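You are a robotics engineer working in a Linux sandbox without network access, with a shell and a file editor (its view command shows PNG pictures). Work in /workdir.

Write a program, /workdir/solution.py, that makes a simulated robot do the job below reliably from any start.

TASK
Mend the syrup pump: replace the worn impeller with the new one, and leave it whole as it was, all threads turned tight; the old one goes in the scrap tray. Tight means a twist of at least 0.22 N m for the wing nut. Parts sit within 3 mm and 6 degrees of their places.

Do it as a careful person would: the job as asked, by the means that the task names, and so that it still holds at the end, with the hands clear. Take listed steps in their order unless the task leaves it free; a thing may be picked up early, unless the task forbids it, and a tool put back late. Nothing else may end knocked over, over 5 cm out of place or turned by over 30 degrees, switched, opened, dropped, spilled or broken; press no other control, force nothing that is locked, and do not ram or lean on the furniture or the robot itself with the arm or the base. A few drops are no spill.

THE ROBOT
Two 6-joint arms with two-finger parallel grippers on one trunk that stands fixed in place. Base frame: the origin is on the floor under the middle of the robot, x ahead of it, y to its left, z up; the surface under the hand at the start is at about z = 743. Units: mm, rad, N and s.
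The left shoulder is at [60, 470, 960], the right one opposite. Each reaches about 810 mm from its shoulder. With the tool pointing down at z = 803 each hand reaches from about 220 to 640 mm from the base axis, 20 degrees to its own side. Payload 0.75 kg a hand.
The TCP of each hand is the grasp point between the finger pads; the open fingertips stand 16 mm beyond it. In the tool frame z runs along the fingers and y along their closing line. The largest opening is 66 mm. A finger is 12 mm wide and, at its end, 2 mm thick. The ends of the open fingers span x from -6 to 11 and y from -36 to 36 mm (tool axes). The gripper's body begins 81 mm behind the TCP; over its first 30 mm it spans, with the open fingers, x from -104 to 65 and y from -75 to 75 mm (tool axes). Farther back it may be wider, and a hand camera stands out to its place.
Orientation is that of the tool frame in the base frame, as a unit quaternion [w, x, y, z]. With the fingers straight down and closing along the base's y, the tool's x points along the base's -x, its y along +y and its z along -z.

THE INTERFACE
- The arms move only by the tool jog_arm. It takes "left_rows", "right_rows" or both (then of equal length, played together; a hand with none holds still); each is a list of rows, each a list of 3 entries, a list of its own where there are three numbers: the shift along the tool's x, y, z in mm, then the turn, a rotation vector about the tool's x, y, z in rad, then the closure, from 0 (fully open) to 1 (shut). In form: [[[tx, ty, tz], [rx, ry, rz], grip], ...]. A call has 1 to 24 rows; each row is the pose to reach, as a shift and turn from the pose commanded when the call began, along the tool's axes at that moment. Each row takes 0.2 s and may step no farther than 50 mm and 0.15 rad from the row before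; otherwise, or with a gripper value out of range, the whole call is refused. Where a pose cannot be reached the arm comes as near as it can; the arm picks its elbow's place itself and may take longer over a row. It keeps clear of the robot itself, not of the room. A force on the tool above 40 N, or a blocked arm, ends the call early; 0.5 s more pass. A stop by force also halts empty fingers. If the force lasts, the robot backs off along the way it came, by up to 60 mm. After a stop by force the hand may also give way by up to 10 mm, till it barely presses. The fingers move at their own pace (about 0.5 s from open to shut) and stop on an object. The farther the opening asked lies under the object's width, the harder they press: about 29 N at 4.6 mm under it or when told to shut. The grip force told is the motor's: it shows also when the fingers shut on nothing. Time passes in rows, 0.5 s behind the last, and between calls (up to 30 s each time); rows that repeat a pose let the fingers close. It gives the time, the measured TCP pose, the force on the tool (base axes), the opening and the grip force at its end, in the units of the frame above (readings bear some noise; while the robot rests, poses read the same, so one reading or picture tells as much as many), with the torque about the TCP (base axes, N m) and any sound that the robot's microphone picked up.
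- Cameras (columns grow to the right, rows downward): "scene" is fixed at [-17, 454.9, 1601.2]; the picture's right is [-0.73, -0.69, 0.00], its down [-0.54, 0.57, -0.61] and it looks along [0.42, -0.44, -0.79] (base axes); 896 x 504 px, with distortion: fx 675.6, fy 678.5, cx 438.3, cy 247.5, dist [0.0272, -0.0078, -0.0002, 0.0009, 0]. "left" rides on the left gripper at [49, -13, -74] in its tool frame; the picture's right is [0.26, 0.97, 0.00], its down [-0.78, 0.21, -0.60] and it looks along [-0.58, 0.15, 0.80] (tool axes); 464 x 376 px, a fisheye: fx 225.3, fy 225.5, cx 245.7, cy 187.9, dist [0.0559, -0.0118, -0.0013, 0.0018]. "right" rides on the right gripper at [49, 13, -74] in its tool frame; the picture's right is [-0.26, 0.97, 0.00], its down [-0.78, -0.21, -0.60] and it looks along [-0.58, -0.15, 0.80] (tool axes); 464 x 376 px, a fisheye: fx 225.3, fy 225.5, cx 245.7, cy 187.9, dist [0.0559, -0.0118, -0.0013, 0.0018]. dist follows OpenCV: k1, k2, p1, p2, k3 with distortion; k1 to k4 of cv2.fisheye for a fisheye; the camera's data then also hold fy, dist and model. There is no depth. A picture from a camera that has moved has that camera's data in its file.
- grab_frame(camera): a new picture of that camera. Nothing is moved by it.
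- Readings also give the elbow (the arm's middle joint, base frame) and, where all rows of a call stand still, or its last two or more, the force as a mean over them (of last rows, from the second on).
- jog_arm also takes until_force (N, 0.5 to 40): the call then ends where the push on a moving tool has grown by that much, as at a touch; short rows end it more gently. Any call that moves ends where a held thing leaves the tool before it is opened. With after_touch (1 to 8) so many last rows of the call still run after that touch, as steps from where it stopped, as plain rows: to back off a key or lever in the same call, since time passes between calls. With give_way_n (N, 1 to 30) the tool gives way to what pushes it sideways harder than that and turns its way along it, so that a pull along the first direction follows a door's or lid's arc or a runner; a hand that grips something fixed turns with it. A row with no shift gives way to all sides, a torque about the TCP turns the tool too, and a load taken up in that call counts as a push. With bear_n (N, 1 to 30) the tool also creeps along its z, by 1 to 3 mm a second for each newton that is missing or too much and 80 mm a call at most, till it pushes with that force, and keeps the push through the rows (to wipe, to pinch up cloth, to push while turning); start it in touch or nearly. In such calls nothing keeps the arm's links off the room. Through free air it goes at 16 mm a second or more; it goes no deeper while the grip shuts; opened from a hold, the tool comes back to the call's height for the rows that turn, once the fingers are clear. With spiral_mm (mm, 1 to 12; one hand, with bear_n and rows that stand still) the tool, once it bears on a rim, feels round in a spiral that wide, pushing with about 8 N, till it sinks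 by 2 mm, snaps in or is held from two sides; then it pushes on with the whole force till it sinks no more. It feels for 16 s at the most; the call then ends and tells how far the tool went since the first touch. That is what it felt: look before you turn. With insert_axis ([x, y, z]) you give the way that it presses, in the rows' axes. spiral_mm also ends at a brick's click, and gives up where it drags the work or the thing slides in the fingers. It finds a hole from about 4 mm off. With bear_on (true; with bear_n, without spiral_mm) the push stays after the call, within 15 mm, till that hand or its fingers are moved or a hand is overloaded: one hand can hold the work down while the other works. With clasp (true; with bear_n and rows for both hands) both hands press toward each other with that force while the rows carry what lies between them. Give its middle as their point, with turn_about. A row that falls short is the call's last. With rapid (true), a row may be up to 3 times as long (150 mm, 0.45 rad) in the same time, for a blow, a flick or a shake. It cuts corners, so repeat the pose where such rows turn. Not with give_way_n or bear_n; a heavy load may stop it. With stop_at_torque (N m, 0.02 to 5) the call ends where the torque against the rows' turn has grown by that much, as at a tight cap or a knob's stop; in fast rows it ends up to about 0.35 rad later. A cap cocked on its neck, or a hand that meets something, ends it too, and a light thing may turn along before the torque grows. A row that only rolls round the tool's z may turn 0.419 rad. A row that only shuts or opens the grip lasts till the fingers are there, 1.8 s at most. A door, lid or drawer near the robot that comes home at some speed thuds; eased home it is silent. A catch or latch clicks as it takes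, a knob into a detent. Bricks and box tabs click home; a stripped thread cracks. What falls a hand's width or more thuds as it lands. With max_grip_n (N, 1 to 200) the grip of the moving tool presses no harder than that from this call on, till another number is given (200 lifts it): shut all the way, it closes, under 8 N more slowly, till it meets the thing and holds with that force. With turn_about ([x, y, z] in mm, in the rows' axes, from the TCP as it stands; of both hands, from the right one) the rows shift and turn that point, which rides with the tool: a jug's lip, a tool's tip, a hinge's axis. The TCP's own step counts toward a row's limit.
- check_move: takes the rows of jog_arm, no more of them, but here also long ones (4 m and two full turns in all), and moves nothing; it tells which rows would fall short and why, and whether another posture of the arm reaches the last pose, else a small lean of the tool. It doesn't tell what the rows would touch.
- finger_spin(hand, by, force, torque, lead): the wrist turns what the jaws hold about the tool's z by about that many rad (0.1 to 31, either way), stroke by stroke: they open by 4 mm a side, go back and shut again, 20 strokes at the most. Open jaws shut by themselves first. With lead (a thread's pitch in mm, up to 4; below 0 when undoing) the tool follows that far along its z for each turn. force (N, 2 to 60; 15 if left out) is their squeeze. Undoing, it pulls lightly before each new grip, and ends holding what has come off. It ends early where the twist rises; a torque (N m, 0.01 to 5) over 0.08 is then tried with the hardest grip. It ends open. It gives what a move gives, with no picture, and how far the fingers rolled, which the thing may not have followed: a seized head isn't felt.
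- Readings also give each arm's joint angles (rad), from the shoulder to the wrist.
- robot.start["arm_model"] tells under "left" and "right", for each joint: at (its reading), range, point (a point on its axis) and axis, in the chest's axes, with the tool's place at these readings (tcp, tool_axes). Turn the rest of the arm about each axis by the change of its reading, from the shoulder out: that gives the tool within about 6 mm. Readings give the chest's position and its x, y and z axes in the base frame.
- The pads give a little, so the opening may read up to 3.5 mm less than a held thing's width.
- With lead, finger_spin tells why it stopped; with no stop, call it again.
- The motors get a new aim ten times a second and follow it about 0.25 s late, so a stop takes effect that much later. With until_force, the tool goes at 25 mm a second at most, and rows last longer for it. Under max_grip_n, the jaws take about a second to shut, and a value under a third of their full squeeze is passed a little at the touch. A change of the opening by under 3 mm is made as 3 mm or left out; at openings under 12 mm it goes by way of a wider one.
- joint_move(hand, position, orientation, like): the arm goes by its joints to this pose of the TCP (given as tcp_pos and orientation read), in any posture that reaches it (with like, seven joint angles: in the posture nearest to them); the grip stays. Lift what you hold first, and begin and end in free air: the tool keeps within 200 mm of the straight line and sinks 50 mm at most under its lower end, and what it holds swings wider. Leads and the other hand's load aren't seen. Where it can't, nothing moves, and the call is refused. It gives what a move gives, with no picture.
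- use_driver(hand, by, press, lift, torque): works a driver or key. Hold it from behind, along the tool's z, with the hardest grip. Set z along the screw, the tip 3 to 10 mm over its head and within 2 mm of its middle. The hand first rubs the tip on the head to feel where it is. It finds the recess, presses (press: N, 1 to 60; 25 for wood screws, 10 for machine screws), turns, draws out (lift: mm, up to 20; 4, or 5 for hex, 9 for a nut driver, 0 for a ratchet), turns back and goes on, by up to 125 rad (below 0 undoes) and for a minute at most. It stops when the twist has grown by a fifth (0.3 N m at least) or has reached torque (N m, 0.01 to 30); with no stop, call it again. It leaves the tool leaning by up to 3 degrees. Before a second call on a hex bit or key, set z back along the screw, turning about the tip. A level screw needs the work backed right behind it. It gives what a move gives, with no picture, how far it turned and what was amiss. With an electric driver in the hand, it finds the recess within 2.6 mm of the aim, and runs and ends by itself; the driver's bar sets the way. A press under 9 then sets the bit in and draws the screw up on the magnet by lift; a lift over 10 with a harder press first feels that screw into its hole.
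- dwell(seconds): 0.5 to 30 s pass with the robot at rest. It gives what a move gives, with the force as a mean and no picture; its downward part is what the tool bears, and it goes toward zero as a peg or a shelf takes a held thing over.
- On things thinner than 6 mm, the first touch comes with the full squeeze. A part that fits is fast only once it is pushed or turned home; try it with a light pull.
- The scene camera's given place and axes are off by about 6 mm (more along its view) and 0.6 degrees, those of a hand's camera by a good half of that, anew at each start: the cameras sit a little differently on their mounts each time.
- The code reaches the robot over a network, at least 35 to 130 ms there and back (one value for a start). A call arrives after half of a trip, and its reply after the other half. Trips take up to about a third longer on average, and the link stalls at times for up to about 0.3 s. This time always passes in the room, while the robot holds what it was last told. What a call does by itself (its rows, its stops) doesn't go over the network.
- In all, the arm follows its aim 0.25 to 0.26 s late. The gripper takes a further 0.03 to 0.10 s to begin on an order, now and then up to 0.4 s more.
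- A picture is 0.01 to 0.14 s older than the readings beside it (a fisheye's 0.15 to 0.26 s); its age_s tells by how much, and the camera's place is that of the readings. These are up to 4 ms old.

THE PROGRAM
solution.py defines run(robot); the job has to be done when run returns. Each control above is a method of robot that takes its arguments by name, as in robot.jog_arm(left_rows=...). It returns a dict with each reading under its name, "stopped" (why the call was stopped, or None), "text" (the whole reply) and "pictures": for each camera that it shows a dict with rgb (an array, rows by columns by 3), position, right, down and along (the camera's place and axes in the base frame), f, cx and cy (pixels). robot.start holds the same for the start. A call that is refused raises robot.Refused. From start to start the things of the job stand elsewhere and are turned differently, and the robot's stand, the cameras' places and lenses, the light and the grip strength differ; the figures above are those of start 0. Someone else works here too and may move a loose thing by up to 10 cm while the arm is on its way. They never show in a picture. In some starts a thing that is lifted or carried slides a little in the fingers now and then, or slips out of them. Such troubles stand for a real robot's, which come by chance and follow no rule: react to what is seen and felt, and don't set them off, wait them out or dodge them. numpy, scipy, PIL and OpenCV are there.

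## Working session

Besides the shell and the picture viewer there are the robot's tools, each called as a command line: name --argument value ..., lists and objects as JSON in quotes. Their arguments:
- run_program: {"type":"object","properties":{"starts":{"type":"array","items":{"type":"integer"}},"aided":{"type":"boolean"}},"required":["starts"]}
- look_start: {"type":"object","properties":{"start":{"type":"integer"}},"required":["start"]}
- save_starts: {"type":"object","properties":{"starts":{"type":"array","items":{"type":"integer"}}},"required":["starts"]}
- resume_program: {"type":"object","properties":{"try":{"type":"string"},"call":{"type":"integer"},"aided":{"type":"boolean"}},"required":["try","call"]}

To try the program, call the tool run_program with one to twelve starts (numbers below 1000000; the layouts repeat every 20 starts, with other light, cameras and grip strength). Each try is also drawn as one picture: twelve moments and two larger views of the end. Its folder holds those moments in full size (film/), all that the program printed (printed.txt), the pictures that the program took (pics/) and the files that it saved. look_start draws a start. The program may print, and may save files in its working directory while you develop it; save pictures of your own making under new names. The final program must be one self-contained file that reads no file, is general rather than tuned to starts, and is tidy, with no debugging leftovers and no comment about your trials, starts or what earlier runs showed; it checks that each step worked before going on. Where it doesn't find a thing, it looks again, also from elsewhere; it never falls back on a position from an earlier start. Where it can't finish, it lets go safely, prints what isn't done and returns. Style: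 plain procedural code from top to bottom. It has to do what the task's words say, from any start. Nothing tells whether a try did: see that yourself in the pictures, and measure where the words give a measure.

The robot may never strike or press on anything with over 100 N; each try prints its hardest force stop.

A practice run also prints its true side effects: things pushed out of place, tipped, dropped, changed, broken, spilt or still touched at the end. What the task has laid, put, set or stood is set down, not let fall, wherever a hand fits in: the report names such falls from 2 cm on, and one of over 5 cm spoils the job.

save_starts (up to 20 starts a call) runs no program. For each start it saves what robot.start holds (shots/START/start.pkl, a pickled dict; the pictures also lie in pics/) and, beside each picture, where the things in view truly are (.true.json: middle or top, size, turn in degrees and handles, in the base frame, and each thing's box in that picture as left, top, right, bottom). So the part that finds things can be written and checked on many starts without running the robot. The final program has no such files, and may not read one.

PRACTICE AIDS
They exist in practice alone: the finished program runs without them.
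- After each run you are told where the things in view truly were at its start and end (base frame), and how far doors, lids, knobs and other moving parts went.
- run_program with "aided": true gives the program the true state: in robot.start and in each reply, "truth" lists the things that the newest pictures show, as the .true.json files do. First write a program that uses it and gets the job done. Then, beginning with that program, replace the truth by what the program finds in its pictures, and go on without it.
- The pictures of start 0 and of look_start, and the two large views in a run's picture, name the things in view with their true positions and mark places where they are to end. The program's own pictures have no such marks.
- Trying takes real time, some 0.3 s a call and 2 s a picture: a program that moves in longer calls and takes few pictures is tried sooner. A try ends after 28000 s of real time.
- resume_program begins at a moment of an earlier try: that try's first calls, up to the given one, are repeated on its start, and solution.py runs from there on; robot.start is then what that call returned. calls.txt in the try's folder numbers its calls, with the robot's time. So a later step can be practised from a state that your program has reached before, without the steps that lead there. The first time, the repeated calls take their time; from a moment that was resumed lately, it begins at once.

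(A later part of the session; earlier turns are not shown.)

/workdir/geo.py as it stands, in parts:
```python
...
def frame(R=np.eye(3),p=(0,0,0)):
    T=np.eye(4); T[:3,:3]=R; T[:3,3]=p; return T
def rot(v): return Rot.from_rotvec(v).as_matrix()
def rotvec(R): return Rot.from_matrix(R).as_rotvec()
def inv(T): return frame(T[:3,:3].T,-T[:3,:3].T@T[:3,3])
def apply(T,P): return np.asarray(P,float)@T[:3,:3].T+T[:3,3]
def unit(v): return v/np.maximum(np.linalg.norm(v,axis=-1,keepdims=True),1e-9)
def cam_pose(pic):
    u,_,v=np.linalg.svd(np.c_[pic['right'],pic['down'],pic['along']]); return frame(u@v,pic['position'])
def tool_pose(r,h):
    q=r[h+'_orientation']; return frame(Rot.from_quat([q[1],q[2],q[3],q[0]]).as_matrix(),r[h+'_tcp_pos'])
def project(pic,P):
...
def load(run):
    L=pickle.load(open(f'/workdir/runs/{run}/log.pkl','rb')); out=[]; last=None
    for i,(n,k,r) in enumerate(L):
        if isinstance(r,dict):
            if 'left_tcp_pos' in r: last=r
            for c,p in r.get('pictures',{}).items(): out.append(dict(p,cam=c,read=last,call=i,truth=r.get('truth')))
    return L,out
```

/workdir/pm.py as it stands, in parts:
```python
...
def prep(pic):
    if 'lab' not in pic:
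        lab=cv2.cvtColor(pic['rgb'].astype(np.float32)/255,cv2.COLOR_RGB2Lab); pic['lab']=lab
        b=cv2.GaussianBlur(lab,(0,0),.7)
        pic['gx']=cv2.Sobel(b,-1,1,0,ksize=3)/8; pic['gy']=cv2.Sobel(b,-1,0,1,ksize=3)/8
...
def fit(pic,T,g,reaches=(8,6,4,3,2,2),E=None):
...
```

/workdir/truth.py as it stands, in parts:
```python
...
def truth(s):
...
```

run_program --starts '[19,3,16,0]' --aided true

```text
start 19: the program ran to its end; ended at 137 s after 111 calls; force stops 0; side effects: none; picture: runs/003_start19/film.png
truly, at the start (base frame, mm): syrup pump middle [334.0, 26.0, 795.0], turned -38.0 degrees; new impeller middle [409.0, -337.0, 771.0], turned -160.0 degrees; pump cover middle [314.0, 0.0, 848.0], turned -38.0 degrees; wing nut middle [340.0, 34.0, 851.0], turned -38.0 degrees; wing nut middle [250.0, -3.0, 852.0], turned 178.0 degrees; wing nut middle [327.0, -63.0, 852.0], turned 53.0 degrees; scrap tray top [313.0, 322.0, 747.0], turned -77.0 degrees; pump leaflet middle [671.0, 13.0, 878.0], turned -96.0 degrees; spares board middle [348.0, -368.0, 746.0], turned -92.0 degrees; scrap tray middle [313.0, 322.0, 756.0], turned -77.0 degrees
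truly, at the end (base frame, mm): syrup pump middle [334.0, 26.0, 795.0], turned -38.0 degrees; new impeller middle [409.0, -337.0, 771.0], turned -160.0 degrees; pump cover middle [314.0, 0.0, 848.0], turned -38.0 degrees; wing nut middle [340.0, 34.0, 851.0], turned -38.0 degrees; wing nut middle [250.0, -3.0, 852.0], turned 178.0 degrees; wing nut middle [327.0, -63.0, 852.0], turned 53.0 degrees; scrap tray top [313.0, 322.0, 747.0], turned -77.0 degrees; spares board middle [348.0, -368.0, 746.0], turned -92.0 degrees; drip insert middle [189.0, 499.0, 755.0], turned -76.0 degrees; scrap tray middle [313.0, 322.0, 756.0], turned -77.0 degrees; red job ticket holder middle [601.0, 509.0, 744.0], turned 5.0 degrees; deli cup middle [594.0, 308.0, 778.0], turned 6.0 degrees
6 0.  ] [0.1, -0.5, -6.1] None []
left [ 278.   43. 1002.] err [2.1 2.2 2.7] [ 0.04 -0.16  0.25] [-4.4, 10.4, -4.0] None []
left [287.  25. 922.] err [ 2.  -1.   5.6] [-0.24 -0.39 -0.  ] [0.6, -1.1, 3.8] None []
left [306. -11. 912.] err [ 0.8  1.  -0.7] [ 0.2  -0.12 -0.  ] [-4.2, 9.8, -0.2] None []
left [306. -11. 912.] err [1.1 0.3 1. ] [ 0.13 -0.22 -0.21] [1.2, 1.2, 1.0] None []
left [306. -11. 912.] err [ 1.2  1.1 -0.2] [ 0.46 -0.23 -0.43] [-6.4, 12.7, -2.9] None []
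left [306. -11. 912.] err [1.1 0.7 0. ] [ 0.29 -0.18  0.41] [-2.0, 6.2, -0.2] None []
left [306. -11. 912.] err [1.2 0.6 0.3] [ 0.2  -0.16  0.2 ] [-3.3, 5.4, 0.5] None []
left [306. -11. 912.] err [ 1.5 -0.2  0. ] [ 0.07 -0.25  0.52] [1.0, -2.8, 2.2] None []
left [306. -11. 982.] err [  0.8   1.3 -10.3] [ 1.02  0.06 -0.29] [-3.4, 7.2, -5.0] None []
left [287.  25. 922.] err [  2.1   0.1 -12.5] [ 1.69  0.52 -0.04] [6.7, -10.7, -1.1] None []
left [274.  52. 922.] err [ 2.2 -0.1 -9.9] [1.82 0.47 0.15] [4.7, -7.8, -1.1] None []
left [260.  78. 902.] err [ 3.4 -0.2 -7.2] [1.37 0.36 0.08] [4.4, -7.1, -2.3] None []
left [251.  96. 912.] err [0.2 1.8 1.8] [ 0.02 -0.41 -0.  ] [-4.7, 8.2, -0.7] None []
left [215. 167. 912.] err [ 2.9  0.1 -6.3] [ 1.1   0.27 -0.16] [3.5, -8.5, 0.3] None []
left [ 215.  167. 1002.] err [ 2.2  0.8 -3.4] [ 0.98  0.27 -0.02] [4.2, -7.0, 2.3] None []
left [396.  48. 912.] err [-0.7 -1.   1.1] [-0.11 -0.03 -0.03] [-10.7, 11.8, -2.2] None []
left [419. 137. 932.] err [ -1.5  -0.2 -14.3] [ 1.04  1.28 -0.09] [11.3, -9.2, -0.1] None []
left [278.  43. 952.] err [1.4 2.6 2.5] [-0.08 -0.35 -0.  ] [-4.4, 9.5, -2.4] None []
left [205. -50. 912.] err [2.  1.5 0. ] [ 0.22 -0.54 -0.03] [-4.0, 14.9, -1.6] None []
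left [120. -16. 932.] err [  2.6   0.5 -15.2] [ 1.96 -0.61 -0.  ] [0.4, -13.0, -0.7] None []
left [ 278.   43. 1002.] err [-1.4  0.8  1.7] [ 0.27 -0.43 -0.  ] [-6.4, 10.3, -3.8] None []
left [380 470 900] err [ 1.1 -3.4  4.8] [-0.69 -0.57 -0.23] [0.8, -0.7, 3.8] None []
left [380 470 900] err [ 1.1 -3.4  4.8] [-0.69 -0.57 -0.23] [0.1, -0.2, 3.8] None []
left [380 470 900] err [ 0.8 -3.6  4.2] [-0.69 -0.46 -0.23] [-1.7, -0.7, 2.0] None []
left [380 470 900] err [ 0.9 -3.4  3.6] [-0.69 -0.34 -0.23] [-0.2, -0.3, 2.4] None []
left [380 470 900] err [ 1.  -3.6  3.6] [-0.8  -0.46 -0.34] [0.5, -0.1, 3.3] None []
left [380 470 900] err [ 0.9 -3.   2.5] [-0.8  -0.34  0.  ] [-2.7, 0.4, 0.7] None []
left [ 330  470 1050] err [ 0.8 -0.2 -8.4] [-0.69  1.15 -0.11] [0.6, -0.2, -5.9] None []

start 3: the program ran to its end; ended at 139 s after 111 calls; force stops 0; side effects: none; picture: runs/003_start3/film.png
truly, at the start (base frame, mm): syrup pump middle [326.0, -62.0, 804.0], turned -115.0 degrees; new impeller middle [358.0, -368.0, 777.0], turned -112.0 degrees; pump cover middle [293.0, -46.0, 861.0], turned -115.0 degrees; wing nut middle [337.0, -67.0, 865.0], turned -130.0 degrees; wing nut middle [276.0, 21.0, 865.0], turned -140.0 degrees; wing nut middle [230.0, -75.0, 866.0], turned -117.0 degrees; scrap tray top [495.0, 141.0, 750.0], turned -70.0 degrees; spares board middle [360.0, -353.0, 751.0], turned -98.0 degrees; scrap tray middle [495.0, 141.0, 760.0], turned -70.0 degrees; pump leaflet middle [663.0, -195.0, 885.0], turned -96.0 degrees; drip insert middle [367.0, 439.0, 759.0], turned -89.0 degrees
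truly, at the end (base frame, mm): syrup pump middle [326.0, -62.0, 804.0], turned -115.0 degrees; new impeller middle [358.0, -368.0, 777.0], turned -112.0 degrees; pump cover middle [293.0, -46.0, 861.0], turned -115.0 degrees; wing nut middle [337.0, -67.0, 865.0], turned -130.0 degrees; wing nut middle [276.0, 21.0, 865.0], turned -140.0 degrees; wing nut middle [230.0, -75.0, 866.0], turned -117.0 degrees; scrap tray top [495.0, 141.0, 750.0], turned -70.0 degrees; drip insert middle [367.0, 439.0, 759.0], turned -89.0 degrees; spares board middle [360.0, -353.0, 751.0], turned -98.0 degrees
0.5, 0.3, -6.8] None []
left [ 257.   15. 1015.] err [0.4 0.9 1.8] [-0.03 -0.25  0.57] [-5.5, 13.2, -5.7] None []
left [265.  -4. 935.] err [ 0.4 -0.6  6.8] [-0.41 -0.42  0.41] [0.9, -1.6, 4.4] None []
left [281. -40. 925.] err [0.1 0.1 2.4] [-0.03 -0.25  0.41] [-8.0, 18.5, -3.5] None []
left [281. -40. 925.] err [1.  0.6 2.2] [ 0.12 -0.34 -0.22] [-6.8, 16.9, -2.7] None []
left [281. -40. 925.] err [1.  0.2 2.5] [ 0.2  -0.28 -0.05] [-2.3, 5.3, 1.1] None []
left [281. -40. 925.] err [ 1.5 -0.2  2.4] [-0.09 -0.35  0.25] [1.7, -4.6, 3.4] None []
left [281. -40. 925.] err [ 1.4 -0.2  2.5] [-0.02 -0.26  0.11] [-3.7, 7.4, -1.1] None []
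left [281. -40. 925.] err [ 1.2  0.  -0.2] [ 0.06 -0.25  0.44] [-4.2, 11.1, -2.6] None []
left [275. -26. 995.] err [  1.7  -0.7 -21.9] [ 2.18  0.77 -0.07] [-0.5, 0.6, -5.4] None []
left [265.  -4. 935.] err [  1.8   0.1 -14.1] [1.64 0.45 0.27] [6.1, -12.6, 0.6] None []
left [253.  24. 935.] err [  1.6   0.3 -10.5] [1.52 0.23 0.35] [4.2, -9.5, -1.8] None []
left [241.  51. 915.] err [ 2.2  0.5 -8.3] [ 1.26  0.31 -0.06] [4.9, -8.1, -3.2] None []
left [233.  70. 925.] err [-0.   1.1  2.7] [-0.16 -0.45 -0.  ] [-5.4, 9.4, -1.9] None []
left [202. 143. 925.] err [ 2.3 -0.6 -5.3] [ 1.11  0.23 -0.16] [4.7, -8.5, 0.1] None []
left [ 202.  143. 1015.] err [ 0.8 -1.  -4.1] [ 0.99  0.02 -0.03] [3.3, -8.7, 2.8] None []
left [378.  14. 925.] err [-0.4 -0.7  2.8] [-0.11 -0.03  0.29] [-11.7, 15.5, -3.4] None []
left [408. 103. 945.] err [ -0.6  -0.5 -13.7] [ 1.22  1.25 -0.15] [11.6, -10.5, 0.6] None []
left [257.  15. 965.] err [2.2 1.4 3. ] [-0.19 -0.29 -0.  ] [-5.8, 13.8, -2.7] None []
left [175. -74. 925.] err [2.4 1.4 1.9] [ 0.05 -0.34 -0.08] [-3.6, 19.1, -3.8] None []
left [ 90. -35. 945.] err [  2.7  -0.  -17. ] [ 1.82 -0.44  0.17] [-0.2, -16.1, 0.9] None []
left [ 257.   15. 1015.] err [0.1 0.8 2.6] [ 0.1  -0.48  0.16] [-6.2, 14.3, -5.0] None []
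left [380 470 900] err [-1.5 -2.4  1. ] [-0.8  -0.11 -0.11] [-4.2, -1.1, 3.0] None []
left [380 470 900] err [-1.5 -2.4  1. ] [-0.8  -0.11 -0.11] [-3.5, -0.7, 2.1] None []
left [380 470 900] err [-1.5 -2.1  1. ] [-0.8  -0.11  0.  ] [-3.8, -0.4, 0.5] None []
left [380 470 900] err [-1.6 -1.7  1.1] [-0.8  -0.11  0.11] [-3.5, -1.3, 1.6] None []
left [380 470 900] err [-1.6 -1.6  1.1] [-0.8  -0.11  0.11] [-4.2, -0.1, 1.6] None []
left [380 470 900] err [-1.6 -1.6  1.1] [-0.8  -0.11  0.11] [-3.4, -0.5, 1.1] None []
left [ 330  470 1050] err [-0.8 -0.5 -8. ] [-0.92  1.26  0.  ] [0.4, 0.2, -5.6] None []

start 16: the program ran to its end; ended at 142 s after 111 calls; force stops 0; side effects: none; picture: runs/003_start16/film.png
truly, at the start (base frame, mm): syrup pump middle [357.0, -81.0, 792.0], turned -88.0 degrees; new impeller middle [310.0, -363.0, 765.0], turned 54.0 degrees; pump cover middle [322.0, -82.0, 848.0], turned -88.0 degrees; wing nut middle [369.0, -80.0, 852.0], turned 161.0 degrees; wing nut middle [276.0, -31.0, 851.0], turned -88.0 degrees; wing nut middle [280.0, -136.0, 851.0], turned -88.0 degrees; scrap tray top [352.0, 133.0, 740.0], turned -113.0 degrees; scrap tray middle [352.0, 133.0, 749.0], turned -113.0 degrees; spares board middle [284.0, -331.0, 739.0], turned -89.0 degrees; deli cup middle [643.0, 155.0, 771.0], turned -3.0 degrees; drip insert middle [274.0, 410.0, 748.0], turned -85.0 degrees; pump leaflet middle [659.0, -201.0, 874.0], turned -81.0 degrees
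truly, at the end (base frame, mm): syrup pump middle [357.0, -81.0, 792.0], turned -88.0 degrees; new impeller middle [310.0, -363.0, 765.0], turned 54.0 degrees; pump cover middle [322.0, -82.0, 848.0], turned -88.0 degrees; wing nut middle [369.0, -80.0, 852.0], turned 161.0 degrees; wing nut middle [276.0, -31.0, 851.0], turned -88.0 degrees; wing nut middle [280.0, -136.0, 851.0], turned -88.0 degrees; scrap tray top [352.0, 133.0, 740.0], turned -113.0 degrees; drip insert middle [274.0, 410.0, 748.0], turned -85.0 degrees; spares board middle [284.0, -331.0, 739.0], turned -89.0 degrees; scrap tray middle [352.0, 133.0, 749.0], turned -113.0 degrees
0.2, -4.2] None []
left [ 281.  -21. 1001.] err [ 3.1 -0.1  2.3] [-0.06 -0.1   0.44] [-8.6, 18.9, -6.2] None []
left [292. -46. 921.] err [ 1.2 -0.2  4.2] [ 0.03 -0.16  0.29] [-5.2, 13.1, -1.5] None []
left [294. -50. 911.] err [1.  0.3 2.8] [0.32 0.07 0.29] [-7.9, 17.4, -2.3] None []
left [294. -50. 911.] err [ 1.8 -0.1 -0.1] [ 0.23 -0.22 -0.1 ] [4.5, -10.1, 3.9] None []
left [294. -50. 911.] err [ 1.4 -0.6 -0.9] [ 0.13 -0.19 -0.11] [4.9, -9.7, 3.9] None []
left [294. -50. 911.] err [ 1.  -0.3 -2.9] [ 0.25 -0.03  0.19] [2.7, -8.1, 2.5] None []
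left [294. -50. 911.] err [ 1.  -0.2 -2.9] [ 0.3  -0.12  0.45] [3.2, -7.0, 1.9] None []
left [294. -50. 911.] err [ 1.2  0.1 -2.8] [ 0.43 -0.2   0.23] [-8.4, 16.4, -3.1] None []
left [284. -29. 981.] err [  0.4  -1.1 -19.7] [ 1.98  0.68 -0.2 ] [2.7, -7.1, -3.0] None []
left [292. -46. 921.] err [  1.5   0.1 -15.8] [ 1.96  0.57 -0.3 ] [6.1, -15.6, 1.1] None []
left [280. -18. 921.] err [  0.6  -1.1 -11.1] [1.35 0.44 0.02] [4.5, -12.0, -0.5] None []
left [267.   9. 901.] err [ 0.4 -0.9 -8.7] [ 1.19  0.29 -0.11] [4.9, -9.4, -3.7] None []
left [259.  27. 911.] err [0.2 0.8 3.6] [-0.28 -0.64  0.19] [-6.4, 12.0, -2.8] None []
left [226. 100. 911.] err [ 1.3 -1.4 -6.5] [0.89 0.11 0.19] [3.6, -11.1, -0.2] None []
left [ 226.  100. 1001.] err [ 0.2 -1.7 -4.3] [0.97 0.01 0.17] [4.9, -8.9, 2.8] None []
left [393.   7. 911.] err [-2.8  0.5  2.9] [-0.11 -0.05  0.42] [-12.6, 18.0, -3.9] None []
left [448.  72. 931.] err [ -0.8  -2.7 -16. ] [ 0.98  1.12 -0.05] [15.6, -13.9, 0.9] None []
left [284. -28. 951.] err [1.1 1.5 3.8] [-0.15 -0.45 -0.13] [-7.1, 17.7, -3.7] None []
left [186. -86. 911.] err [1.9 0.8 3.2] [ 0.12 -0.34 -0.09] [-5.4, 22.2, -3.6] None []
left [100. -84. 931.] err [  3.4   1.  -17. ] [ 1.78 -0.75  0.01] [0.8, -13.1, -0.6] None []
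left [ 281.  -21. 1001.] err [0.5 0.5 3.4] [-0.28 -0.64  0.29] [-8.2, 17.7, -6.3] None []
left [380 470 900] err [-2.6 -3.3  2.2] [-1.03  0.   -0.23] [-4.6, -0.5, 1.3] None []
left [380 470 900] err [-2.6 -3.3  2.1] [-1.03  0.   -0.23] [-4.0, -1.5, 2.5] None []
left [380 470 900] err [-2.6 -3.1  2.2] [-1.03  0.   -0.11] [-3.6, -1.9, 2.4] None []
left [380 470 900] err [-2.6 -3.   2.2] [-1.15  0.   -0.11] [-2.5, -0.5, 1.7] None []
left [380 470 900] err [-0.7 -2.4  2. ] [-0.92 -0.46 -0.23] [-1.7, 0.1, -0.2] None []
left [380 470 900] err [-1.2 -2.7  1.7] [-1.03 -0.34  0.23] [-0.6, -0.4, 2.2] None []
left [ 330  470 1050] err [-0.3 -1.2 -8.2] [-0.92  1.26  0.11] [0.7, -0.9, -5.6] None []

start 0: the program ran to its end; ended at 142 s after 111 calls; force stops 0; side effects: none; picture: runs/003_start0/film.png
truly, at the start (base frame, mm): syrup pump middle [386.0, 30.0, 802.0], turned -135.0 degrees; new impeller middle [403.0, -369.0, 774.0], turned 15.0 degrees; pump cover middle [360.0, 56.0, 861.0], turned -135.0 degrees; wing nut middle [395.0, 22.0, 864.0], turned 71.0 degrees; wing nut middle [366.0, 127.0, 865.0], turned -155.0 degrees; wing nut middle [289.0, 50.0, 864.0], turned -135.0 degrees; scrap tray top [399.0, 278.0, 747.0], turned -95.0 degrees; scrap tray middle [399.0, 278.0, 755.0], turned -95.0 degrees; drip insert middle [267.0, 508.0, 755.0], turned -80.0 degrees; deli cup middle [657.0, 287.0, 781.0], turned 2.0 degrees
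truly, at the end (base frame, mm): syrup pump middle [386.0, 30.0, 802.0], turned -135.0 degrees; new impeller middle [403.0, -369.0, 774.0], turned 15.0 degrees; pump cover middle [360.0, 56.0, 861.0], turned -135.0 degrees; wing nut middle [395.0, 22.0, 864.0], turned 71.0 degrees; wing nut middle [366.0, 127.0, 865.0], turned -155.0 degrees; wing nut middle [289.0, 50.0, 864.0], turned -135.0 degrees; scrap tray top [399.0, 278.0, 747.0], turned -95.0 degrees; drip insert middle [267.0, 508.0, 755.0], turned -80.0 degrees; spares board middle [364.0, -323.0, 747.0], turned -79.0 degrees; scrap tray middle [399.0, 278.0, 755.0], turned -95.0 degrees
.11] [0.8, 0.8, -6.1] None []
left [ 315.  115. 1014.] err [-0.4  4.  -1.1] [ 0.36 -0.31  0.56] [-6.2, 8.9, -3.8] None []
left [327.  99. 934.] err [1.1 2.1 3.7] [-0.01 -0.51  0.3 ] [1.6, -2.0, 4.6] None []
left [350.  66. 924.] err [-0.4  4.8 -1. ] [ 0.41 -0.21  0.3 ] [-7.0, 9.9, -1.5] None []
left [350.  66. 924.] err [ 1.   1.6 -1. ] [ 0.51 -0.4   0.03] [-1.5, 3.7, 0.5] None []
left [350.  66. 924.] err [ 0.8  2.1 -1. ] [ 0.71 -0.29 -0.17] [-3.1, 5.5, -1.2] None []
left [350.  66. 924.] err [ 1.   2.5 -0.7] [ 0.77 -0.26  0.66] [0.2, 0.2, 1.2] None []
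left [350.  66. 924.] err [ 1.1  2.4 -0.7] [ 0.78 -0.23  0.29] [-4.8, 7.9, -1.7] None []
left [350.  66. 924.] err [ 0.9  2.  -0.8] [ 0.67 -0.18  0.34] [-4.6, 6.5, 0.3] None []
left [350.  66. 994.] err [ -0.1   1.7 -18.8] [ 2.12  0.75 -0.41] [-1.5, 2.3, -4.9] None []
left [327.  99. 934.] err [  2.2   2.3 -11.5] [1.63 0.86 0.08] [6.3, -8.0, 0.2] None []
left [309. 123. 934.] err [ 1.1  1.1 -8. ] [1.42 0.49 0.08] [4.4, -8.7, -0.8] None []
left [292. 148. 914.] err [ 0.2  0.9 -6.6] [ 1.43  0.41 -0.  ] [4.3, -7.0, -2.3] None []
left [280. 164. 924.] err [-0.1  4.   0.4] [ 0.3  -0.41  0.05] [-4.7, 8.2, -1.2] None []
left [233. 229. 924.] err [ 0.9  0.  -3.7] [1.13 0.19 0.05] [4.9, -7.4, -0.2] None []
left [ 233.  229. 1014.] err [-2.2  2.  -6.1] [ 1.28  0.36 -0.2 ] [1.4, -3.9, -1.6] None []
left [424. 132. 924.] err [-1.8  0.4  0.7] [ 0.23 -0.28  0.05] [-8.9, 8.7, -2.7] None []
left [430. 218. 944.] err [ -0.3  -2.5 -10.7] [ 1.02  1.02 -0.3 ] [10.6, -5.6, 0.0] None []
left [315. 115. 964.] err [ 1.2  3.  -1.6] [ 0.61 -0.31 -0.11] [-5.9, 9.9, -2.1] None []
left [264.  17. 924.] err [ 1.3  4.1 -1.1] [ 0.48 -0.46 -0.06] [-4.1, 11.6, -1.3] None []
left [181.  40. 944.] err [  2.3   0.9 -13.5] [ 2.14 -0.53  0.14] [1.6, -12.2, -0.9] None []
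left [ 315.  115. 1014.] err [-1.8  2.1 -2.1] [ 0.61 -0.31  0.2 ] [-6.8, 8.3, -4.1] None []
left [380 470 900] err [ 0.6 -0.9  4.3] [-0.23 -0.46  0.  ] [1.2, 0.0, 3.6] None []
left [380 470 900] err [ 0.6 -0.9  4.3] [-0.23 -0.46  0.  ] [0.9, -0.9, 5.0] None []
left [380 470 900] err [-0.1 -0.9  2.6] [-0.23 -0.57  0.  ] [-3.4, -1.2, 1.1] None []
left [380 470 900] err [-0.1 -0.7  2.6] [-0.34 -0.46  0.  ] [-0.5, -0.4, 1.9] None []
left [380 470 900] err [0.  0.2 2.7] [ 0.   -0.57  0.  ] [0.7, 0.7, 1.7] None []
left [380 470 900] err [ 0.1 -0.7  2.8] [-0.34 -0.46  0.  ] [0.8, -0.3, 1.7] None []
left [ 330  470 1050] err [ 0.   0.4 -5.6] [-0.11  1.03 -0.11] [-0.2, 0.5, -5.8] None []
```

```bash
cd /workdir; cat > fit2.py <<'E'
import os; os.environ['OMP_NUM_THREADS']='1'; os.environ['OPENBLAS_NUM_THREADS']='1'
from pm import *; from mont import mont; from truth import truth
from scipy.optimize import least_squares
import sys
np.set_printoptions(precision=2,suppress=True,linewidth=200)
g=dict(Rc=43.9,arm=9.1,lug=11,Rk=14.9,zk=24.5,bx=50.2,by=55.1,bz=-44,br=8,px=64.6,py=79.8,pz=-98,mr=30.1,mz=-73,mx=163,pr=9.5,poz=-29.7,nr=7.4,nz=10.8,nb=3.2,z0=.5,z1=.5,z2=.5,Rs=60)
def gold(p):
    prep(p); lab=p['lab']; b0=np.median(lab[:150,100:380,2]); m=((lab[...,2]>b0+14)&(lab[...,1]<.6*lab[...,2])).astype(np.uint8)
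    m=cv2.morphologyEx(m,cv2.MORPH_CLOSE,np.ones((5,5)))
    n,l,st,c=cv2.connectedComponentsWithStats(m); return c[1:][st[1:,4]>25]
N=np.array([[60,0,13],[-30,51.96,13],[-30,-51.96,13]])
def world(st):
    t=truth(st); s=(t['syrup pump'][0]['size'][0]+t['syrup pump'][0]['size'][1])/(160+227); c=np.mean([n['centre'] for n in t['wing nut']],0)
    return frame(rot([0,0,np.radians(t['syrup pump'][0]['yaw']+90)]),[c[0],c[1],t['syrup pump'][0]['foot_top_z'][0]+104*s]),s
if __name__=='__main__':
  for st in map(int,sys.argv[1:]):
    L,PP=load(f'003_start{st}'); W,s=world(st); rng=np.random.default_rng(0); out=[]
    for h in ('right','left'):
        P=[p for p in PP if p['cam']==h][1:22]; corr=np.eye(3)
        for i,p in enumerate(P):
            C=cam_pose(p); C[:3,:3]=corr@C[:3,:3]
            T=inv(C)@W; T[:3,3]/=s
            c=gold(p); uv=project(p,apply(T,N))
            if not len(c): continue
            sh=min([cc-u for cc in c for u in uv],key=lambda d:np.minimum(np.linalg.norm(uv[:,None]+d-c,axis=2).min(1),12).sum()+np.linalg.norm(d)*.2)
            d=np.linalg.norm(uv[:,None]+sh-c,axis=2); ok=d.min(1)<12; q=c[d.argmin(1)]
            best=None
            for k in range(12 if i<2 else 5):
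                T1=T@frame(rot(np.r_[rng.normal(0,.05 if i<2 else .02,2),0]))
                x=least_squares(lambda x:np.r_[(project(p,apply(T1@frame(rot(x[:3]),x[3:]),N))-q)[ok].ravel()/2,x/[.01,.01,.05,10,10,6]],np.zeros(6)).x
                r=fit(p,T1@frame(rot(x[:3]),x[3:]),g)
                if best is None or r[1]>best[1]: best=r
            T=best[0].copy(); T[:3,3]*=s; C=W@inv(T); C0=cam_pose(p)
            if best[1]>130: corr=C[:3,:3]@C0[:3,:3].T
            out.append(dict(h=h,i=i,C=C,C0=C0,T=best[0],score=best[1],cov=best[2],read=p['read'],call=p['call']))
            if st==19: print(h,i,int(best[1]),np.degrees(rotvec(C[:3,:3]@C0[:3,:3].T)),C[:3,3]-C0[:3,3],p['read'][h+'_joint angles'])
    print(st,[int(o['score']) for o in out])
    pickle.dump(out,open(f'tmp/cal{st}.pkl','wb'))
E
python3 fit2.py 19 3 & python3 fit2.py 16 0 >tmp/o2; wait; cat tmp/o2
```

```text
right 0 202 [-3.32 -3.48  0.38] [ 2.74 -1.47 -2.42] [1.082, 0.342, 0.0, 1.29, -0.003, 1.503, 0.005]
right 1 183 [-4.23 -2.68  1.28] [5.38 1.38 0.19] [1.082, 0.461, 0.0, 1.351, -0.003, 1.314, 0.002]
right 2 228 [-4.35 -2.58  0.94] [5.27 2.26 0.31] [1.08, 0.625, 0.0, 1.121, -0.003, 1.391, 0.002]
right 3 229 [-4.67 -2.51  0.96] [1.44 2.59 3.52] [1.08, 0.625, 0.0, 1.121, -0.005, 1.393, -1.194]
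right 4 240 [-4.66 -2.39  1.13] [ 0.99 -1.36  1.48] [1.08, 0.625, 0.0, 1.121, -0.003, 1.391, -2.398]
right 5 231 [-4.42 -2.68  1.01] [5.02 2.05 0.09] [1.08, 0.625, 0.0, 1.121, -0.003, 1.391, -0.002]
right 6 198 [-4.65 -2.59  1.07] [ 7.29 -1.14 -4.47] [1.08, 0.625, 0.0, 1.121, -0.002, 1.391, 1.192]
right 7 210 [-4.54 -2.74  1.  ] [ 4.36 -3.92 -4.9 ] [1.08, 0.625, 0.0, 1.121, -0.002, 1.391, 2.396]
right 8 261 [-4.68 -2.67 -0.02] [ 7.56  1.69 -3.8 ] [1.08, 0.62, 0.0, 0.93, -0.002, 1.604, 1.002]
right 9 204 [-4.07 -2.41  2.02] [ 4.61  0.07 -0.53] [1.086, 0.325, 0.0, 1.662, -0.014, 0.878, 0.01]
right 10 124 [-6.24  0.55  3.32] [11.16  7.54  6.1 ] [1.084, 0.113, 0.0, 2.059, -0.019, 0.386, 0.017]
right 11 147 [-4.44 -1.47  2.23] [-3.94  1.89  0.4 ] [1.079, 0.058, 0.0, 2.396, 0.005, -0.195, -0.01]
right 12 157 [-4.75 -1.95  1.99] [6.46 0.91 3.43] [1.079, 0.22, 0.0, 1.777, -0.005, 1.136, 0.002]
right 13 185 [-4.75 -2.18  1.77] [3.29 1.1  3.64] [1.082, 0.019, 0.0, 2.077, -0.005, 1.056, 0.003]
right 14 171 [-5.42 -2.11  0.94] [4.8  3.28 7.44] [1.082, -0.286, 0.0, 2.11, -0.003, 1.026, 0.003]
right 15 192 [-3.64 -3.44  1.41] [ 7.98 -2.75 -5.48] [1.281, 0.621, 0.0, 1.129, -0.009, 1.384, 1.672]
right 16 186 [-2.8  -4.39  0.91] [12.18  0.46 -2.32] [1.553, 0.459, 0.0, 1.426, -0.318, 1.306, 1.679]
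right 17 188 [-4.15 -2.82  1.03] [4.98 1.48 0.06] [1.084, 0.374, 0.0, 1.405, -0.007, 1.358, 0.007]
right 18 182 [-4.57 -1.95  0.79] [-1.86  0.92  2.82] [0.88, 0.621, 0.0, 1.127, -0.002, 1.388, -1.67]
right 19 183 [-4.85 -0.38  1.73] [-3.67  1.66  1.32] [0.606, 0.463, 0.0, 1.414, 0.309, 1.307, -1.679]
right 20 203 [-4.1  -2.91  0.34] [4.45 1.55 0.47] [1.08, 0.349, 0.0, 1.274, -0.005, 1.511, -0.002]
left 0 244 [-0.9  -1.56  1.58] [-3.32 -7.67 -2.2 ] [1.093, 0.428, 0.0, 1.155, -0.003, 1.557, -0.002]
left 1 237 [-1.39 -1.32  1.24] [-3.62 -6.12 -3.76] [1.096, 0.543, 0.0, 1.225, -0.003, 1.368, -0.002]
left 2 224 [-1.31 -1.63  1.68] [-5.08 -6.99 -4.27] [1.098, 0.716, 0.0, 0.977, -0.003, 1.452, 0.0]
left 3 216 [-1.29 -1.26  1.76] [-4.85 -5.37 -3.12] [1.098, 0.717, 0.0, 0.969, -0.003, 1.456, 1.196]
left 4 231 [-1.81 -1.24  1.61] [-7.13 -3.35 -1.17] [1.098, 0.719, 0.0, 0.969, -0.007, 1.457, 2.395]
left 5 226 [-1.29 -1.64  1.66] [-5.11 -7.16 -4.29] [1.098, 0.719, 0.0, 0.969, -0.005, 1.457, 0.007]
left 6 189 [-1.65 -1.98  1.74] [-7.68 -7.44 -3.05] [1.098, 0.719, 0.0, 0.967, -0.005, 1.457, -1.196]
left 7 212 [-2.13 -1.75  1.76] [-9.08 -5.16 -0.84] [1.098, 0.719, 0.0, 0.969, -0.005, 1.452, -2.391]
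left 8 226 [-1.14 -2.11  1.74] [-7.68 -8.7  -2.15] [1.098, 0.724, 0.0, 0.759, -0.007, 1.674, -1.007]
left 9 208 [-1.64 -0.88  1.36] [-4.27 -6.94 -2.55] [1.096, 0.393, 0.0, 1.564, -0.005, 0.918, -0.002]
left 10 178 [-2.05 -0.32  0.86] [-4.27 -7.46 -0.06] [1.098, 0.18, 0.0, 1.97, -0.017, 0.422, 0.012]
left 11 156 [-2.55  1.   -0.5 ] [-7.95 -8.64  2.6 ] [1.093, 0.117, 0.0, 2.321, -0.002, -0.173, -0.005]
left 12 191 [-1.24 -1.47  1.18] [-2.75 -5.96 -3.4 ] [1.1, 0.286, 0.0, 1.689, -0.007, 1.164, 0.0]
left 13 178 [-1.31 -1.62  1.4 ] [-2.83 -5.82 -3.98] [1.094, 0.084, 0.0, 2.005, -0.007, 1.072, -0.003]
left 14 207 [-1.43 -0.78  1.34] [-0.36 -5.78  0.25] [1.093, -0.215, 0.0, 2.04, -0.003, 1.033, -0.005]
left 15 200 [-1.   -2.92  1.71] [-8.63 -8.47 -0.61] [0.901, 0.716, 0.0, 0.972, 0.0, 1.452, -1.669]
left 16 178 [ 0.25 -2.61  2.4 ] [-6.95 -7.97 -0.63] [0.63, 0.532, 0.0, 1.311, 0.307, 1.347, -1.669]
left 17 234 [-1.26 -1.35  1.29] [-2.68 -5.99 -2.88] [1.096, 0.442, 0.0, 1.304, -0.005, 1.393, -0.002]
left 18 201 [-1.48 -1.03  1.88] [-5.92 -4.29 -3.42] [1.297, 0.712, 0.0, 0.981, -0.009, 1.45, 1.67]
left 19 157 [-2.48 -0.17  0.94] [-5.42 -3.79 -0.69] [1.567, 0.538, 0.0, 1.306, -0.316, 1.351, 1.669]
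left 20 232 [-0.97 -1.56  1.49] [-3.42 -7.47 -2.21] [1.103, 0.428, 0.0, 1.159, -0.009, 1.555, 0.005]
19 [202, 183, 228, 229, 240, 231, 198, 210, 261, 204, 124, 147, 157, 185, 171, 192, 186, 188, 182, 183, 203, 244, 237, 224, 216, 231, 226, 189, 212, 226, 208, 178, 156, 191, 178, 207, 200, 178, 234, 201, 157, 232]
3 [219, 189, 203, 220, 214, 207, 220, 198, 265, 194, 174, 154, 184, 187, 209, 154, 141, 212, 201, 176, 232, 258, 204, 215, 83, 229, 46, 207, 187, 263, 193, 195, 155, 229, 232, 236, 189, 176, 219, 200, 86, 253]
16 [214, 206, 211, 219, 207, 219, 239, 216, 273, 210, 205, 150, 217, 229, 208, 208, 142, 215, 183, 169, 211, 269, 236, 219, 220, 191, 210, 205, 190, 232, 243, 202, 167, 219, 214, 233, 178, 149, 271, 152, 100, 264]
0 [199, 201, 185, 177, 200, 200, 229, 149, 216, 198, 158, 133, 157, 158, 187, 200, 152, 198, 198, 60, 215, 200, 188, 218, 173, 196, 227, 109, 50, 254, 165, 147, 116, 162, 178, 183, 156, 183, 195, 188, 189, 205]
```

```bash
cd /workdir; cat > kin.py <<'E'
from geo import *
J6=[0,1,3,4,5,6]
def chain(m,q):
    T=frame(p=[0,0,960.]); out=[]
    for j,a in zip(J6,q):
        ax=unit(np.array(m['axis'][j])); p=np.array(m['point'][j]); out.append((apply(T,p),T[:3,:3]@ax))
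        R=rot(ax*(a-m['at'][j])); T=T@frame(R,p-R@p)
    u,_,v=np.linalg.svd(np.array(m['tool_axes']).T)
    return T@frame(u@v,m['tcp']),np.array([o[0] for o in out]),np.array([o[1] for o in out])
def grav(m,q):
    T,P,A=chain(m,q)
    ms=[(1,.8,P[1]*.3+P[2]*.7),(2,.33,(P[2]+P[3])/2),(3,.41,(P[3]+P[4])/2),(4,.12,(P[4]+P[5])/2),(5,.7,apply(T,[-10,0,-120]))]
    return np.array([sum(mm*9.81*np.dot(np.cross((c-P[j])/1000,[0,0,-1]),A[j]) for k,mm,c in ms if k>=j) for j in range(6)])
def ik(m,T,q):
    q=np.array(q,float)
    for _ in range(20):
        F,P,A=chain(m,q); J=np.r_[np.cross(A,F[:3,3]-P).T,A.T*200]
        q+=np.linalg.solve(J.T@J+np.eye(6)*1,J.T@np.r_[T[:3,3]-F[:3,3],200*rotvec(T[:3,:3]@F[:3,:3].T)])
    return q
E
cat > fit3.py <<'E'
from kin import *
from scipy.optimize import least_squares
import sys
np.set_printoptions(precision=2,suppress=True,linewidth=200)
for st in (19,3,16,0):
    O=pickle.load(open(f'tmp/cal{st}.pkl','rb')); L,_=load(f'003_start{st}')
    for h in ('right','left'):
        m=L[0][2]['arm_model'][h]; o=[a for a in O if a['h']==h and a['score']>150]
        Q=[ik(m,tool_pose(a['read'],h),np.array(a['read'][h+'_joint angles'])[J6]) for a in o]
        print(st,h,'fk vs read',np.abs([Q[i]-np.array(a['read'][h+'_joint angles'])[J6] for i,a in enumerate(o)]).max(0)*1000)
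        Ms=[inv(tool_pose(a['read'],h))@a['C0'] for a in o]; M=frame(Rot.from_matrix([x[:3,:3] for x in Ms]).mean().as_matrix(),np.mean([x[:3,3] for x in Ms],0))
        print('  mount',M[:3,3],np.degrees(rotvec(M[:3,:3])),np.std([x[:3,3] for x in Ms],0))
        G=[grav(m,q) for q in Q]
        def res(x):
            R=[]
            for a,q,g in zip(o,Q,G):
                C=chain(m,q+np.radians(x[:6]+x[6:12]*g))[0]@M@frame(rot(np.radians(x[12:15])),x[15:18])
                Ct=frame(rot([0,0,np.radians(x[18])]),x[19:22])@frame(p=[-330,0,0])@a['C']; C=frame(p=[-330,0,0])@C
                pc=a['T'][:3,3]
                R.append(np.r_[np.degrees(rotvec(Ct[:3,:3]@C[:3,:3].T)),apply(Ct,pc)-apply(C,pc*(1+x[22]/100))])
            return np.array(R)
        for use in (0.001,1):
            r=least_squares(lambda x:np.r_[(res(x)/[.2,.2,.2,.5,.5,.7]).ravel(),x/np.r_[[3]*6,np.array([1,1,1,3,3,.1])*use,[.5]*3,[3]*3,.3,.3,.3,.5,.2]],np.zeros(23),loss='soft_l1'); x=r.x
            print('  off',x[:6],'grav',x[7:11],'cam',x[12:18],'rms',np.sqrt((res(x)**2).mean(0)))
        if st==16 and h=='right': print(np.c_[[a['i'] for a in o],res(x),G])
E
python3 fit3.py
```

```text
19 right fk vs read [1.33 3.27 4.88 1.66 3.97 2.49]
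  mount [ 49.19  13.29 -73.98] [-25.68 -33.41 100.81] [0.18 0.16 0.22]
  off [ 0.32  0.32  0.36 -4.38  1.91  0.26] grav [-0. -0. -0.  0.] cam [-0.03 -0.04 -0.07  1.97  4.32 -0.02] rms [0.46 0.24 0.22 0.65 1.24 0.52]
  off [ 0.48  0.96  3.07 -4.34  2.46  0.33] grav [-0.02 -1.03 -0.68  1.9 ] cam [-0.01 -0.08 -0.1   2.19  3.45  1.06] rms [0.43 0.22 0.22 0.65 1.01 1.08]
19 left fk vs read [1.8  1.5  2.27 4.14 2.55 2.88]
  mount [ 48.61 -12.88 -73.85] [-31.17 -23.96  72.47] [0.13 0.18 0.2 ]
  off [ 1.23 -0.22  0.24 -0.91 -2.09  2.82] grav [ 0.  0.  0. -0.] cam [0.27 0.26 0.06 1.47 0.08 3.66] rms [0.18 0.26 0.22 1.27 0.71 0.79]
  off [ 1.17 -1.15  0.33 -0.92 -2.01  2.82] grav [0.07 0.05 0.75 0.61] cam [ 0.25  0.26  0.06  1.42 -0.58  4.78] rms [0.21 0.25 0.23 1.33 0.6  0.54]
3 right fk vs read [1.49 1.8  2.38 2.77 1.73 3.08]
  mount [ 49.23  13.29 -74.01] [-25.65 -33.37 100.84] [0.16 0.11 0.14]
  off [ 1.28  0.73 -0.3  -5.04  1.05 -0.89] grav [-0. -0. -0.  0.] cam [ 0.06  0.01 -0.11  5.74  2.26  2.47] rms [0.21 0.2  0.17 0.31 1.01 0.51]
  off [ 1.42  2.04 -0.43 -5.08  1.08 -0.94] grav [-0.1  -0.14 -1.76 -0.85] cam [ 0.13  0.01 -0.11  5.65  2.88  1.21] rms [0.25 0.24 0.15 0.35 0.96 0.53]
3 left fk vs read [ 1.76  2.4   3.77 14.93  3.08 15.36]
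  mount [ 48.62 -12.8  -73.78] [-31.12 -24.04  72.47] [0.17 0.24 0.15]
  off [ 1.59  0.02 -0.2  -0.08 -3.27  3.19] grav [0. 0. 0. 0.] cam [ 0.15 -0.03 -0.11  0.5   2.81 -1.58] rms [0.17 0.3  0.22 0.46 0.35 0.9 ]
  off [ 1.45 -1.54  0.88 -0.02 -3.11  3.26] grav [ 0.11 -0.17  1.58  1.12] cam [ 0.07 -0.01 -0.09  0.25  1.15  0.83] rms [0.26 0.28 0.24 0.44 0.5  0.45]
16 right fk vs read [2.29 1.9  2.4  2.07 3.24 2.31]
  mount [ 49.21  13.27 -73.98] [-25.68 -33.36 100.72] [0.19 0.15 0.15]
  off [-0.24  0.23 -0.25 -0.53  1.24 -0.18] grav [-0. -0. -0. -0.] cam [ 0.09  0.29  0.21 -0.35 -0.4   3.97] rms [0.21 0.18 0.18 0.36 0.49 0.59]
  off [-0.22  0.58 -0.01 -0.53  1.18 -0.21] grav [-0.03 -0.09 -0.73 -0.53] cam [ 0.12  0.28  0.2  -0.41  0.03  3.06] rms [0.22 0.19 0.17 0.41 0.34 0.56]
[[ 0.    0.04  0.21 -0.02  0.1  -0.21  0.76  0.    5.85  3.77  0.    0.07  0.  ]
 [ 1.    0.12  0.24 -0.06  0.08 -0.26  0.36  0.    6.46  3.58  0.    0.07 -0.  ]
 [ 2.   -0.06  0.04  0.03 -0.01  0.02  0.11  0.    7.24  3.61  0.    0.07 -0.  ]
 [ 3.   -0.03 -0.23  0.12  0.02 -0.12  0.26  0.    7.21  3.57 -0.06  0.03 -0.  ]
 [ 4.   -0.24  0.08  0.1   0.36 -0.2   0.47  0.    7.14  3.5  -0.04 -0.04 -0.  ]
 [ 5.   -0.02 -0.03  0.07 -0.01 -0.    0.13  0.    7.25  3.62  0.    0.08 -0.  ]
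 [ 6.   -0.32  0.04 -0.04 -0.09  0.11  0.06  0.    7.21  3.57  0.06  0.03  0.  ]
 [ 7.   -0.42 -0.23  0.    0.04  0.12  0.1   0.    7.14  3.5   0.05 -0.05  0.  ]
 [ 8.   -0.27  0.15  0.1   0.3  -0.05  0.23  0.    7.23  3.71  0.06  0.02 -0.  ]
 [ 9.   -0.07  0.03 -0.04 -0.12  0.02 -0.92  0.    5.61  3.53  0.    0.24 -0.  ]
 [10.   -0.03  0.03  0.04 -0.43  0.14 -0.67  0.    4.21  3.4   0.    0.39 -0.  ]
 [11.    0.   -0.06 -0.22  1.61 -1.07  0.39  0.    3.32  2.77  0.    0.52 -0.  ]
 [12.    0.12 -0.24  0.16  0.08  0.   -0.66  0.    4.9   3.37  0.    0.07 -0.  ]
 [13.    0.16 -0.21  0.    0.29 -0.01  0.17  0.    3.4   3.25  0.    0.06 -0.  ]
 [14.    0.27 -0.08  0.1   0.1   0.3  -1.2   0.    1.97  3.89  0.01  0.24 -0.  ]
 [15.   -0.34 -0.06 -0.04 -0.1   0.21  0.01  0.    7.14  3.54  0.07 -0.    0.  ]
 [17.    0.16  0.24 -0.   -0.09  0.01  0.07  0.    5.97  3.64  0.    0.07 -0.  ]
 [18.   -0.15 -0.51 -0.37 -0.05  0.35 -0.45  0.    7.16  3.54 -0.06 -0.   -0.  ]
 [19.   -0.45 -0.19 -0.51 -0.48  0.85 -1.12  0.    6.24  3.41 -0.23 -0.04  0.  ]
 [20.    0.23  0.2   0.14 -0.21  0.19  0.63  0.    5.86  3.77  0.    0.07 -0.  ]]
16 left fk vs read [ 1.28  2.64  4.47 19.49  2.8  19.94]
  mount [ 48.69 -12.86 -73.76] [-31.21 -23.95  72.37] [0.15 0.16 0.21]
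  off [-0.66 -0.42  0.3   2.31 -0.29  2.1 ] grav [ 0. -0.  0. -0.] cam [-0.24 -0.28 -0.32  0.95  1.94 -4.81] rms [0.19 0.22 0.06 0.42 0.42 0.57]
  off [-0.71 -1.13  1.19  2.31 -0.25  2.11] grav [ 0.04 -0.15  1.37  0.29] cam [-0.27 -0.29 -0.33  0.9   1.19 -3.69] rms [0.19 0.21 0.06 0.4  0.44 0.56]
0 right fk vs read [1.88 4.14 6.59 2.81 4.49 3.55]
  mount [ 49.21  13.3  -73.96] [-25.68 -33.4  100.81] [0.22 0.18 0.13]
  off [-0.24  0.35 -0.23 -0.85  1.58  3.17] grav [-0. -0. -0. -0.] cam [ 0.42  0.1   0.07  5.22  1.27 -1.97] rms [0.28 0.2  0.2  0.64 0.45 0.54]
  off [-0.16  1.39  0.72 -0.84  1.52  3.16] grav [-0.06 -0.37 -0.87 -0.47] cam [ 0.47  0.09  0.06  5.15  2.54 -3.73] rms [0.23 0.19 0.2  0.8  0.4  0.72]
0 left fk vs read [0.97 2.03 2.56 2.85 3.09 3.58]
  mount [ 48.62 -12.89 -73.76] [-31.17 -24.    72.45] [0.15 0.18 0.17]
  off [-0.82  0.4  -0.43 -1.22  3.37  0.49] grav [-0. -0. -0.  0.] cam [-0.31  0.11  0.06  0.16 -0.91 -6.23] rms [0.15 0.33 0.16 0.48 0.43 0.75]
  off [-0.57  1.1   0.67 -1.22  3.81  0.42] grav [-0.02 -0.61 -1.17  1.57] cam [-0.27  0.12  0.07  0.21 -1.35 -5.33] rms [0.18 0.37 0.16 0.45 0.46 0.96]
```

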